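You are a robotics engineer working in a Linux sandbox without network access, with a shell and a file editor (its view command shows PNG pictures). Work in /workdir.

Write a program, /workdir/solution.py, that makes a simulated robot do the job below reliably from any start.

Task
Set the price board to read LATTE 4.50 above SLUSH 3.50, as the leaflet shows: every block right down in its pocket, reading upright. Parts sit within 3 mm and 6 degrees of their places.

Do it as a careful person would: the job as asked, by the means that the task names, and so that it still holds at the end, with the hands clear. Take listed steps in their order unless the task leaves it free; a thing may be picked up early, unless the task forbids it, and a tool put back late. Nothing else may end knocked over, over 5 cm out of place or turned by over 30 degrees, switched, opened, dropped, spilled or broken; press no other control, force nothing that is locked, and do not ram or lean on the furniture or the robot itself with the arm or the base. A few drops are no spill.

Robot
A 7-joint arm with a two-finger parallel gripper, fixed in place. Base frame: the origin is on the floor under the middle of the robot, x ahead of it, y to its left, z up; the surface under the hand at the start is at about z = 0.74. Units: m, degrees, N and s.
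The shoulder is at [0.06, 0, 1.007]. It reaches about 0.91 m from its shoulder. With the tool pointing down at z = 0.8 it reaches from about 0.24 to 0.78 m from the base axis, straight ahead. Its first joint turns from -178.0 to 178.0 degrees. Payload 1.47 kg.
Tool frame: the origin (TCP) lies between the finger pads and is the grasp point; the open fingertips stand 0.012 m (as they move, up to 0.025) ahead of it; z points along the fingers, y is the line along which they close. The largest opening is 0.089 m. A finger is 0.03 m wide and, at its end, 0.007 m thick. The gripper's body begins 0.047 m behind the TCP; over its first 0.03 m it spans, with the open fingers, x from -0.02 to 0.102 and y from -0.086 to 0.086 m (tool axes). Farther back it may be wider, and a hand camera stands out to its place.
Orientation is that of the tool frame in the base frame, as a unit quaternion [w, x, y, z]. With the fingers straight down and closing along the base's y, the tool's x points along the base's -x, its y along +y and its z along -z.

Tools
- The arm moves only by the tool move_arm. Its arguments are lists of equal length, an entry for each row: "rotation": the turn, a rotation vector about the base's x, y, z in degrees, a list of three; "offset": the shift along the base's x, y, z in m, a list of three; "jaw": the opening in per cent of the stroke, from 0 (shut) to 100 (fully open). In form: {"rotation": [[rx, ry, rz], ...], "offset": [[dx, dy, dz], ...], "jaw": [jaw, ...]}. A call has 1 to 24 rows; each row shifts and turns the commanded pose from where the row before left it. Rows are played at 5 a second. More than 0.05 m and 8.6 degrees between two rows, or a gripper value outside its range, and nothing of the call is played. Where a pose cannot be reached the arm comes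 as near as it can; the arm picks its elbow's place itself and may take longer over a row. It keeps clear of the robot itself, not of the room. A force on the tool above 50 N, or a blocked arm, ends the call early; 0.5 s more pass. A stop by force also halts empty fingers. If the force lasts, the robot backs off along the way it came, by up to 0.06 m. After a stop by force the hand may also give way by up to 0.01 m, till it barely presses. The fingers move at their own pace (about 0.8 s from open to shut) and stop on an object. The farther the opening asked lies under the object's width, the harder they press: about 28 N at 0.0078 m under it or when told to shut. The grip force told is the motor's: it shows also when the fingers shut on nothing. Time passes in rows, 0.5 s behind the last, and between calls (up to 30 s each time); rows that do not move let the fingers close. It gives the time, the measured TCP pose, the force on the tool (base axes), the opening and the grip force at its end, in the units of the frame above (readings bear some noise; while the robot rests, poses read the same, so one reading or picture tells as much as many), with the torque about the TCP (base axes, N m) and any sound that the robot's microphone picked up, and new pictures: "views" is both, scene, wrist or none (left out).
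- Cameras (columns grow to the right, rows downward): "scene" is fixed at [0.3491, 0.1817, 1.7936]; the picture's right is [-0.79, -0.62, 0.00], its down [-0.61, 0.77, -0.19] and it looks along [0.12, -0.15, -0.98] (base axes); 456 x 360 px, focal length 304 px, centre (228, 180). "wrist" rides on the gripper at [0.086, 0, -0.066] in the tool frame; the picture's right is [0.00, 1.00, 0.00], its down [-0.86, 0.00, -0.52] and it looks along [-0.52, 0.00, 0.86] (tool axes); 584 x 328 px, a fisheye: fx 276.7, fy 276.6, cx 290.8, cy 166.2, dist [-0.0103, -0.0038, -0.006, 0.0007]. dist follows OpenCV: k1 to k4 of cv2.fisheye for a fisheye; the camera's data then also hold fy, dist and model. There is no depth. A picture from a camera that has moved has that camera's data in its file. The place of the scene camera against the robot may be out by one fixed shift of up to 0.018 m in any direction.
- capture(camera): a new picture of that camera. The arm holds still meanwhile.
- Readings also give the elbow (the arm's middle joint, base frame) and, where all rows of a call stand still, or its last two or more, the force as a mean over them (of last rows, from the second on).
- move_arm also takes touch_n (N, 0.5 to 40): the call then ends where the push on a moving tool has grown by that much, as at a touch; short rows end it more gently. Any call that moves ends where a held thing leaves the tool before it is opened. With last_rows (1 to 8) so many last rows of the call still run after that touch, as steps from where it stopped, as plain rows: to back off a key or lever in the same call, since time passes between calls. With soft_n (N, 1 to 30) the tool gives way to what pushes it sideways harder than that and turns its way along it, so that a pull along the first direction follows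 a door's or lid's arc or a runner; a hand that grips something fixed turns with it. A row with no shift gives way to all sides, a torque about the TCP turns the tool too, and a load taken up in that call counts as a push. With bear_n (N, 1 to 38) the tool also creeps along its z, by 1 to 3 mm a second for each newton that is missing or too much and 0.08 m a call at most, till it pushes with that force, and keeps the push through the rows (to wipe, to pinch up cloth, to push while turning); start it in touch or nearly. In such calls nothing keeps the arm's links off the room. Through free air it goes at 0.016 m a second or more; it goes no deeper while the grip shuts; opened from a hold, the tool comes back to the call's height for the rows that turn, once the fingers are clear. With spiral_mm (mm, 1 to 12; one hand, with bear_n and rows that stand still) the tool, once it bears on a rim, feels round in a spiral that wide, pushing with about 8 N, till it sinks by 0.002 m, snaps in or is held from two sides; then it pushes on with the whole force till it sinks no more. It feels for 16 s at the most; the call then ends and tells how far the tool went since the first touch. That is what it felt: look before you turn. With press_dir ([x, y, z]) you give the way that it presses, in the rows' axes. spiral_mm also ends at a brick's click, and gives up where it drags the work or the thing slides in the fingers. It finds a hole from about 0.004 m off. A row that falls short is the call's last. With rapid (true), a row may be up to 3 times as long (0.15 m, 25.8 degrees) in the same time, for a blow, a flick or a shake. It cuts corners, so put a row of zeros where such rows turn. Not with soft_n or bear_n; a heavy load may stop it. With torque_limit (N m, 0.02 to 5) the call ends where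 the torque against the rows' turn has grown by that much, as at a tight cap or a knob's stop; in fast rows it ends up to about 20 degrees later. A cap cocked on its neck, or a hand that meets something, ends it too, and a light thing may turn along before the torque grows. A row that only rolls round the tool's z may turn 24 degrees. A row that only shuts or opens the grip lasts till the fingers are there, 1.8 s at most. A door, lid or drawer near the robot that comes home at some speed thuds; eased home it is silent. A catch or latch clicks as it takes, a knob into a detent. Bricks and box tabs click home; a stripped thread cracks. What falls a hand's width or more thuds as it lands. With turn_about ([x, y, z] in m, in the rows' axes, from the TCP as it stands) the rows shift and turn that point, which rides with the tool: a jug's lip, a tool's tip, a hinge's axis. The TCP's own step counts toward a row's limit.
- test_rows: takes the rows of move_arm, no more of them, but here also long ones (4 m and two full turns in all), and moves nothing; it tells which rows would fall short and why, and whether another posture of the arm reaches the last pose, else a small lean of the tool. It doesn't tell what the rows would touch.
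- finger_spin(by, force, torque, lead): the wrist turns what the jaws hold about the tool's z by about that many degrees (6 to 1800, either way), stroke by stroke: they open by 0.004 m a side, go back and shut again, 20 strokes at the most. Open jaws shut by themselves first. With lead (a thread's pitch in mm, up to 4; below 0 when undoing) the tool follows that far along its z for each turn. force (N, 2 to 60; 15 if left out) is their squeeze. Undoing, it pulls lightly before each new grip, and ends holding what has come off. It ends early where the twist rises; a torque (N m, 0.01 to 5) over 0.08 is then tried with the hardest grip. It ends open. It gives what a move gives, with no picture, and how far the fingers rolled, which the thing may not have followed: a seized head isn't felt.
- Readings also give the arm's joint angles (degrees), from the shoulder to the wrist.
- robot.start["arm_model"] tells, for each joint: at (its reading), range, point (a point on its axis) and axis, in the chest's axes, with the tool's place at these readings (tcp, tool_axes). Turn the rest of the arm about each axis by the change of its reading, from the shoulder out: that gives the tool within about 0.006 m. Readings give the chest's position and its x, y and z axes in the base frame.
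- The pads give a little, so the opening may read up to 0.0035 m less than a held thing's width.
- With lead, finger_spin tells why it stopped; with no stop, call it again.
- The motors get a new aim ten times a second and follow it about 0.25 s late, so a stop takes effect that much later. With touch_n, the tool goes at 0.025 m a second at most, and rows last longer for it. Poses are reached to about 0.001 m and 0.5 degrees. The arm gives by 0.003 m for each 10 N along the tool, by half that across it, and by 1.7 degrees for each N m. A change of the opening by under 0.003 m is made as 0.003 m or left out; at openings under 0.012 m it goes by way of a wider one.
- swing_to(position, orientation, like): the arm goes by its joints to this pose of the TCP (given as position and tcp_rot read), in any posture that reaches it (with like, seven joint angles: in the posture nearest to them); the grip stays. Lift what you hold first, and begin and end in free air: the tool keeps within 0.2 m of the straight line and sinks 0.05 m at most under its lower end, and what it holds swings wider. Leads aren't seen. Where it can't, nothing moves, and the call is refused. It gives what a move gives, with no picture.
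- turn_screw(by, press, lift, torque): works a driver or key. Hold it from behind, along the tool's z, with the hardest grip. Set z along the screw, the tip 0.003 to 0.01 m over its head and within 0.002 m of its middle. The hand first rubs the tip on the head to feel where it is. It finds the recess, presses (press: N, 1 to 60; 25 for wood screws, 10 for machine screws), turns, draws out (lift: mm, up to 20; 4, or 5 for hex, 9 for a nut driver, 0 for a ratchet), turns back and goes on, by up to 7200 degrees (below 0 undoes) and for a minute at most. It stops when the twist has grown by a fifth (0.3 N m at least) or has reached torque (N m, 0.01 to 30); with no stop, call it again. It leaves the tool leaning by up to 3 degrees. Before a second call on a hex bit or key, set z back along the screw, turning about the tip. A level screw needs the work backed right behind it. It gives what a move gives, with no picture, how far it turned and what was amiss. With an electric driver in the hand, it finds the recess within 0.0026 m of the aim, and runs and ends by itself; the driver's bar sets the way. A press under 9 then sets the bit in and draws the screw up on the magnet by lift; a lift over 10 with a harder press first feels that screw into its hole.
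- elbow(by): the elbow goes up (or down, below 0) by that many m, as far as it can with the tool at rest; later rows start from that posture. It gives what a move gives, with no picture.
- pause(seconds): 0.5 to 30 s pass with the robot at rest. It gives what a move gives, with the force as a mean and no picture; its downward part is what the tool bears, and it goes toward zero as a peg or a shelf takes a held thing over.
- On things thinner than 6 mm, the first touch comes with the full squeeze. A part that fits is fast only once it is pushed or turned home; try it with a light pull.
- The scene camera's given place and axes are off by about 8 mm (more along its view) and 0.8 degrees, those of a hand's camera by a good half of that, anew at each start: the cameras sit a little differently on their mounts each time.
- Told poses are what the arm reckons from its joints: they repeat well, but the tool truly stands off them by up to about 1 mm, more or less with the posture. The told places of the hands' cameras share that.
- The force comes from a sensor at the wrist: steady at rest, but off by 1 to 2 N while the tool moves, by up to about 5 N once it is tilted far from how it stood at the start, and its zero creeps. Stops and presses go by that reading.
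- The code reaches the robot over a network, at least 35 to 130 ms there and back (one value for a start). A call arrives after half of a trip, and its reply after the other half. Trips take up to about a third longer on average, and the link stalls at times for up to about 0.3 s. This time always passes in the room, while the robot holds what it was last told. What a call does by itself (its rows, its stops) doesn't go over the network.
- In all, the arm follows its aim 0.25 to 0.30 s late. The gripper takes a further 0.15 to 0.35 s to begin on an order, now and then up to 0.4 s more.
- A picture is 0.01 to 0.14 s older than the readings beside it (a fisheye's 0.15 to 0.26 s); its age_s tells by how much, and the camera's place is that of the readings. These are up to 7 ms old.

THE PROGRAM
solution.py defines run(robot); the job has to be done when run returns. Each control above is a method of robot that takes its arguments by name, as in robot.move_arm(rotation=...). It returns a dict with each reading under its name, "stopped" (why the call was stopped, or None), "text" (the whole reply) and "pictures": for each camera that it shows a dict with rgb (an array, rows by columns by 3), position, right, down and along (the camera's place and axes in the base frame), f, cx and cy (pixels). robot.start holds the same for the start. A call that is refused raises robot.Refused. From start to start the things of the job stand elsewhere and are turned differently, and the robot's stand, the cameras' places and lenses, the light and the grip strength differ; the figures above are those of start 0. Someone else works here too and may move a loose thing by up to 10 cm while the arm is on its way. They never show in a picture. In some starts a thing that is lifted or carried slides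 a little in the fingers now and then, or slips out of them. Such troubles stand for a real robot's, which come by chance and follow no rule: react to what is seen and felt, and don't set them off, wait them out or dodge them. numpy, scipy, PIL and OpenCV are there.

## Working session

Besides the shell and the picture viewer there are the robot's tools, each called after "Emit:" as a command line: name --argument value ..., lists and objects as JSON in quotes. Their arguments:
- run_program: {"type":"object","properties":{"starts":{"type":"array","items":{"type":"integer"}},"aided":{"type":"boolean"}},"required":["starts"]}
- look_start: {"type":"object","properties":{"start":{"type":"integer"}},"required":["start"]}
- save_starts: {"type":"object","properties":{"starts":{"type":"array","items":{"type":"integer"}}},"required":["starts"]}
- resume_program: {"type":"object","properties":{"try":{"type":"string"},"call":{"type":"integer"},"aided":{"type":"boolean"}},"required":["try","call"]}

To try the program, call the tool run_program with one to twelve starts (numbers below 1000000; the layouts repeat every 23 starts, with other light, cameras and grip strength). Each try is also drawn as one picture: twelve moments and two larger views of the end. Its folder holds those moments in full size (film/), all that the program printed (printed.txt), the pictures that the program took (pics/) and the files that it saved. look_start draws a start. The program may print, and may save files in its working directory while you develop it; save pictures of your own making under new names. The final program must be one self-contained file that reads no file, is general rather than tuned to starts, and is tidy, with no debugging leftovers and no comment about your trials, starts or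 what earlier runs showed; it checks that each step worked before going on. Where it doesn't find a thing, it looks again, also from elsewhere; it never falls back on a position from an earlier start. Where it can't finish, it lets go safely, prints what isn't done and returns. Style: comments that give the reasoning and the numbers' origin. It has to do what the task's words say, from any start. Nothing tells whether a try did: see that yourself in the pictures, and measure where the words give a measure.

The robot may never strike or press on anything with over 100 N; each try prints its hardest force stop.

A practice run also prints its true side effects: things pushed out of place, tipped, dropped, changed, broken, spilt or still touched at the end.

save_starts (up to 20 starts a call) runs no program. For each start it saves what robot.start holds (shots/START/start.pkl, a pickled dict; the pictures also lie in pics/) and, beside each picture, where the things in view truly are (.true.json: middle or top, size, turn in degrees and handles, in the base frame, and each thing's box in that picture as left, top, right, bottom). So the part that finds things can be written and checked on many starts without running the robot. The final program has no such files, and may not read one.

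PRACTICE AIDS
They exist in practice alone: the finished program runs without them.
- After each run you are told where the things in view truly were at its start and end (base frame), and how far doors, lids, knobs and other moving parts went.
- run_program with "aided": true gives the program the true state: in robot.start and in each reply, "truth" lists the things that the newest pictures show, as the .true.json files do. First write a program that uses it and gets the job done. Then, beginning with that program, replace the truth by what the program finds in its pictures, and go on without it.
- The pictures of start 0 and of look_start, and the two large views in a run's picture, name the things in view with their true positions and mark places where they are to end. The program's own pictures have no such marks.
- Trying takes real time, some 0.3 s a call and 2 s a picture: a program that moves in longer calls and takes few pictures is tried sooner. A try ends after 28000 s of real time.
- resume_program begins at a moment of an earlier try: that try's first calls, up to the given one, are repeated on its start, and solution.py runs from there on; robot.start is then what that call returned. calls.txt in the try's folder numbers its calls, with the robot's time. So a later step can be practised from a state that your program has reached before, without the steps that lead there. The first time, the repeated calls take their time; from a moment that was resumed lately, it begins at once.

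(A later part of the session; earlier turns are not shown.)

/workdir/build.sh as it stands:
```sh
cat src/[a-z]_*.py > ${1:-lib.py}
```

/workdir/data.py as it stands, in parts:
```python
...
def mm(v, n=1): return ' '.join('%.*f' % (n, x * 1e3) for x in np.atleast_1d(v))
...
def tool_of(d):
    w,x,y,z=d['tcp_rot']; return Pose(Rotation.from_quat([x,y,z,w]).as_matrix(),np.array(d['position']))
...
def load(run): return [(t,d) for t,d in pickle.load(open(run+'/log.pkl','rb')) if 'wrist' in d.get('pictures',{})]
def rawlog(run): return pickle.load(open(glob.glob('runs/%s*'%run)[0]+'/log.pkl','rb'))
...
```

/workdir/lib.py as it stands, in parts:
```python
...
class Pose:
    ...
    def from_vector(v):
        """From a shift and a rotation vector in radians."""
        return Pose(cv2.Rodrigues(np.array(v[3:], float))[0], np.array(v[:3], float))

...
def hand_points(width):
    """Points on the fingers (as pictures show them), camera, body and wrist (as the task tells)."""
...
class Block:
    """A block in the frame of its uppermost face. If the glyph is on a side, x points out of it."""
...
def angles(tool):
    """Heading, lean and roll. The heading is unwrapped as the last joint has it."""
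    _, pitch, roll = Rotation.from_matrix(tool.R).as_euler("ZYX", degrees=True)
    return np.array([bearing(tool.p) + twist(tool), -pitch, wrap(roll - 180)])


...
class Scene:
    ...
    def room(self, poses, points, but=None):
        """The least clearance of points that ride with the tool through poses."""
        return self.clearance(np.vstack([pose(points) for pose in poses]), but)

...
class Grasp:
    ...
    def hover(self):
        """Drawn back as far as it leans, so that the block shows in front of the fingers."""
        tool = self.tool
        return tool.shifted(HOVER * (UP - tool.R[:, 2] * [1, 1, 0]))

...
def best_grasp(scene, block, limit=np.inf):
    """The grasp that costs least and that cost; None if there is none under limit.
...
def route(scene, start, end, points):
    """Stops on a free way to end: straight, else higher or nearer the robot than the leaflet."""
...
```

```bash
cd /workdir && cat data.py | head -50; cat > t40.py <<'E'
from data import *
import pickle, sys
run=sys.argv[1]; call=int(sys.argv[2])
EV=pickle.load(open(f'runs/{run}/ev.pkl','rb')); L=rawlog(run)
s=Scene()
ev=[e for e in EV if e['call']<=call]
e=ev[-1]; s.board=Pose.from_vector(e['board']); s.table=e['table']; s.filled=set(e['filled'])
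sn=[x for x in ev if 'loose' in x][-1]
s.leaflet=Pose.from_vector(sn['leaflet'])
s.loose=[Block(c,Pose.from_vector(p),size=sz,distance=d,flat=f) for c,p,sz,d,f in sn['loose']]
for t in [x for x in ev if x['kind']=='take' and x['call']>=sn['call']]:
    s.loose=[b for b in s.loose if np.linalg.norm(b.pose.p-t['pose'][:3])>0.01]
tool=tool_of(L[call][3]); print('tool',mm(tool.p,0),angles(tool),'leaflet',mm(s.leaflet.p,0),s.leaflet.yaw)
for b in s.loose:
    g,c=best_grasp(s,b)
    if not g: print(b.char,'none'); continue
    pts=hand_points(g.opening)
    try: r=len(route(s,tool,g.hover,pts))
    except Trouble: r='NOWAY'
    print(b.char,mm(b.pose.p,0),round(c,2),mm(g.hover.p,0),np.round(angles(g.hover)),r, 'room',mm(s.room([g.hover],pts)),mm(s.room([tool],pts)))
E
python t40.py 032_start1041 55
```

```text
import pickle,glob,numpy as np,cv2,sys
from lib import *
I=Pose.level([0,0,0])
def mm(v, n=1): return ' '.join('%.*f' % (n, x * 1e3) for x in np.atleast_1d(v))
def pv(p): v = p.vector(); return '[%s|%s]' % (mm(v[:3], 2), ' '.join('%.1f' % x for x in np.degrees(v[3:])))
def tool_of(d):
    w,x,y,z=d['tcp_rot']; return Pose(Rotation.from_quat([x,y,z,w]).as_matrix(),np.array(d['position']))
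def mk(d,mount=I): return View(d['pictures']['wrist'],tool_of(d),d['width'],mount)
def load(run): return [(t,d) for t,d in pickle.load(open(run+'/log.pkl','rb')) if 'wrist' in d.get('pictures',{})]
def rawlog(run): return pickle.load(open(glob.glob('runs/%s*'%run)[0]+'/log.pkl','rb'))
def pics(run,mount=I):
    "(call, tag, view) of each captured picture"
    out=[]
    for i,(tag,name,k,d) in enumerate(rawlog(run)):
        if 'position' in d: last=d
        if 'wrist' in d.get('pictures',{}) and i: out.append((i,tag,View(d['pictures']['wrist'],tool_of(last),last['width'],mount)))
    return out
def save(n,im):
    if im.dtype!=np.uint8: im=(np.clip(im,0,1)*255).astype(np.uint8)
    cv2.imwrite('v/'+n+'.png',im[...,::-1] if im.ndim==3 else im)
def tile(ims,n):
    ims=list(ims)+[np.zeros_like(ims[0])]*(-len(ims)%n)
    return np.vstack([np.hstack(ims[i:i+n]) for i in range(0,len(ims),n)])
def draw(v,fits=(),k=2,gamma=.7):
    im=cv2.resize((v.rgb**gamma*255).astype(np.uint8),None,fx=k,fy=k,interpolation=cv2.INTER_CUBIC)
    cs,_=cv2.findContours(v.clear.astype(np.uint8),cv2.RETR_LIST,cv2.CHAIN_APPROX_NONE)
    cv2.drawContours(im,[c*k for c in cs],-1,(0,255,255),1)
    for f in fits:
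        for p,m in zip(v.project(f.pose(f.edges.points)),f.matched):
            cv2.circle(im,tuple(np.round(((p+.5)*k-.5)*16).astype(int)),16,(0,255,0) if m else (255,0,255),-1,cv2.LINE_AA,4)
    return im
def evs(run): return pickle.load(open(glob.glob('runs/%s*'%run)[0]+'/ev.pkl','rb'))
def mount_of(run):
    E=evs(run)
    if E: return Pose.from_vector(E[0]['mount'])
    import re
    n=[float(x) for x in re.findall(r'-?\d+\.\d+',open(glob.glob('runs/%s*'%run)[0]+'/printed.txt').readline())[:6]]
    return Pose.from_vector([*np.array(n[:3])*1e-3,*np.radians(n[3:])])
def zoom(v,c,fits,k=4,r=(75,60)):
    u=np.round(v.project(c)).astype(int); im=draw(v,fits,k=k,gamma=.8)
    im=np.pad(im,((600,600),(600,600),(0,0)))
    return im[600+(u[1]-r[1])*k:600+(u[1]+r[1])*k,600+(u[0]-r[0])*k:600+(u[0]+r[0])*k]
tool 582 201 834 [-91.46248277  -1.04815793  -0.41858013] leaflet 744 208 740 -92.99999999999999
S 430 449 758 0.08 430 449 818 [135.  -0.  -0.] 1 room 37.8 37.6
A 418 28 758 0.08 418 28 818 [-73.   0.  -0.] 1 room 37.8 37.6
4 577 -101 758 0.06 577 -101 818 [-72.  -0.  -0.] 1 room 37.8 37.6
S 585 -40 758 0.03 585 -40 818 [26.  0.  0.] 1 room 34.9 37.6
U 683 43 758 10.07 683 43 819 [-64.  -0.  -0.] 1 room 26.9 35.9
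0 684 115 758 0.09 684 115 818 [-76.   0.  -0.] 1 room 24.7 37.6
T 714 -149 758 0.07 714 -149 818 [-86.  -0.   0.] 1 room 37.8 37.6
T 729 -67 758 0.01 729 -67 818 [ 8.  0. -0.] NOWAY room 8.1 37.6
5 548 478 758 0.07 548 478 818 [114.  -0.  -0.] 1 room 37.8 37.6
L 623 558 758 13.03 615 532 817 [73. 30.  0.] 1 room 36.1 37.6
E 639 449 758 11.02 629 445 818 [20. 10. -0.] 1 room 34.9 35.9
5 678 250 758 10.09 678 250 818 [109.   0.   0.] 1 room 33.2 35.9
3 689 351 758 11.01 680 347 818 [19. 10.  0.] 1 room 32.3 35.9
L 698 425 758 12.04 694 407 817 [76. 20. -0.] 1 room 33.6 37.6
0 750 518 758 27.03 705 509 816 [12. 50. -0.] 1 room 42.1 40.1
```

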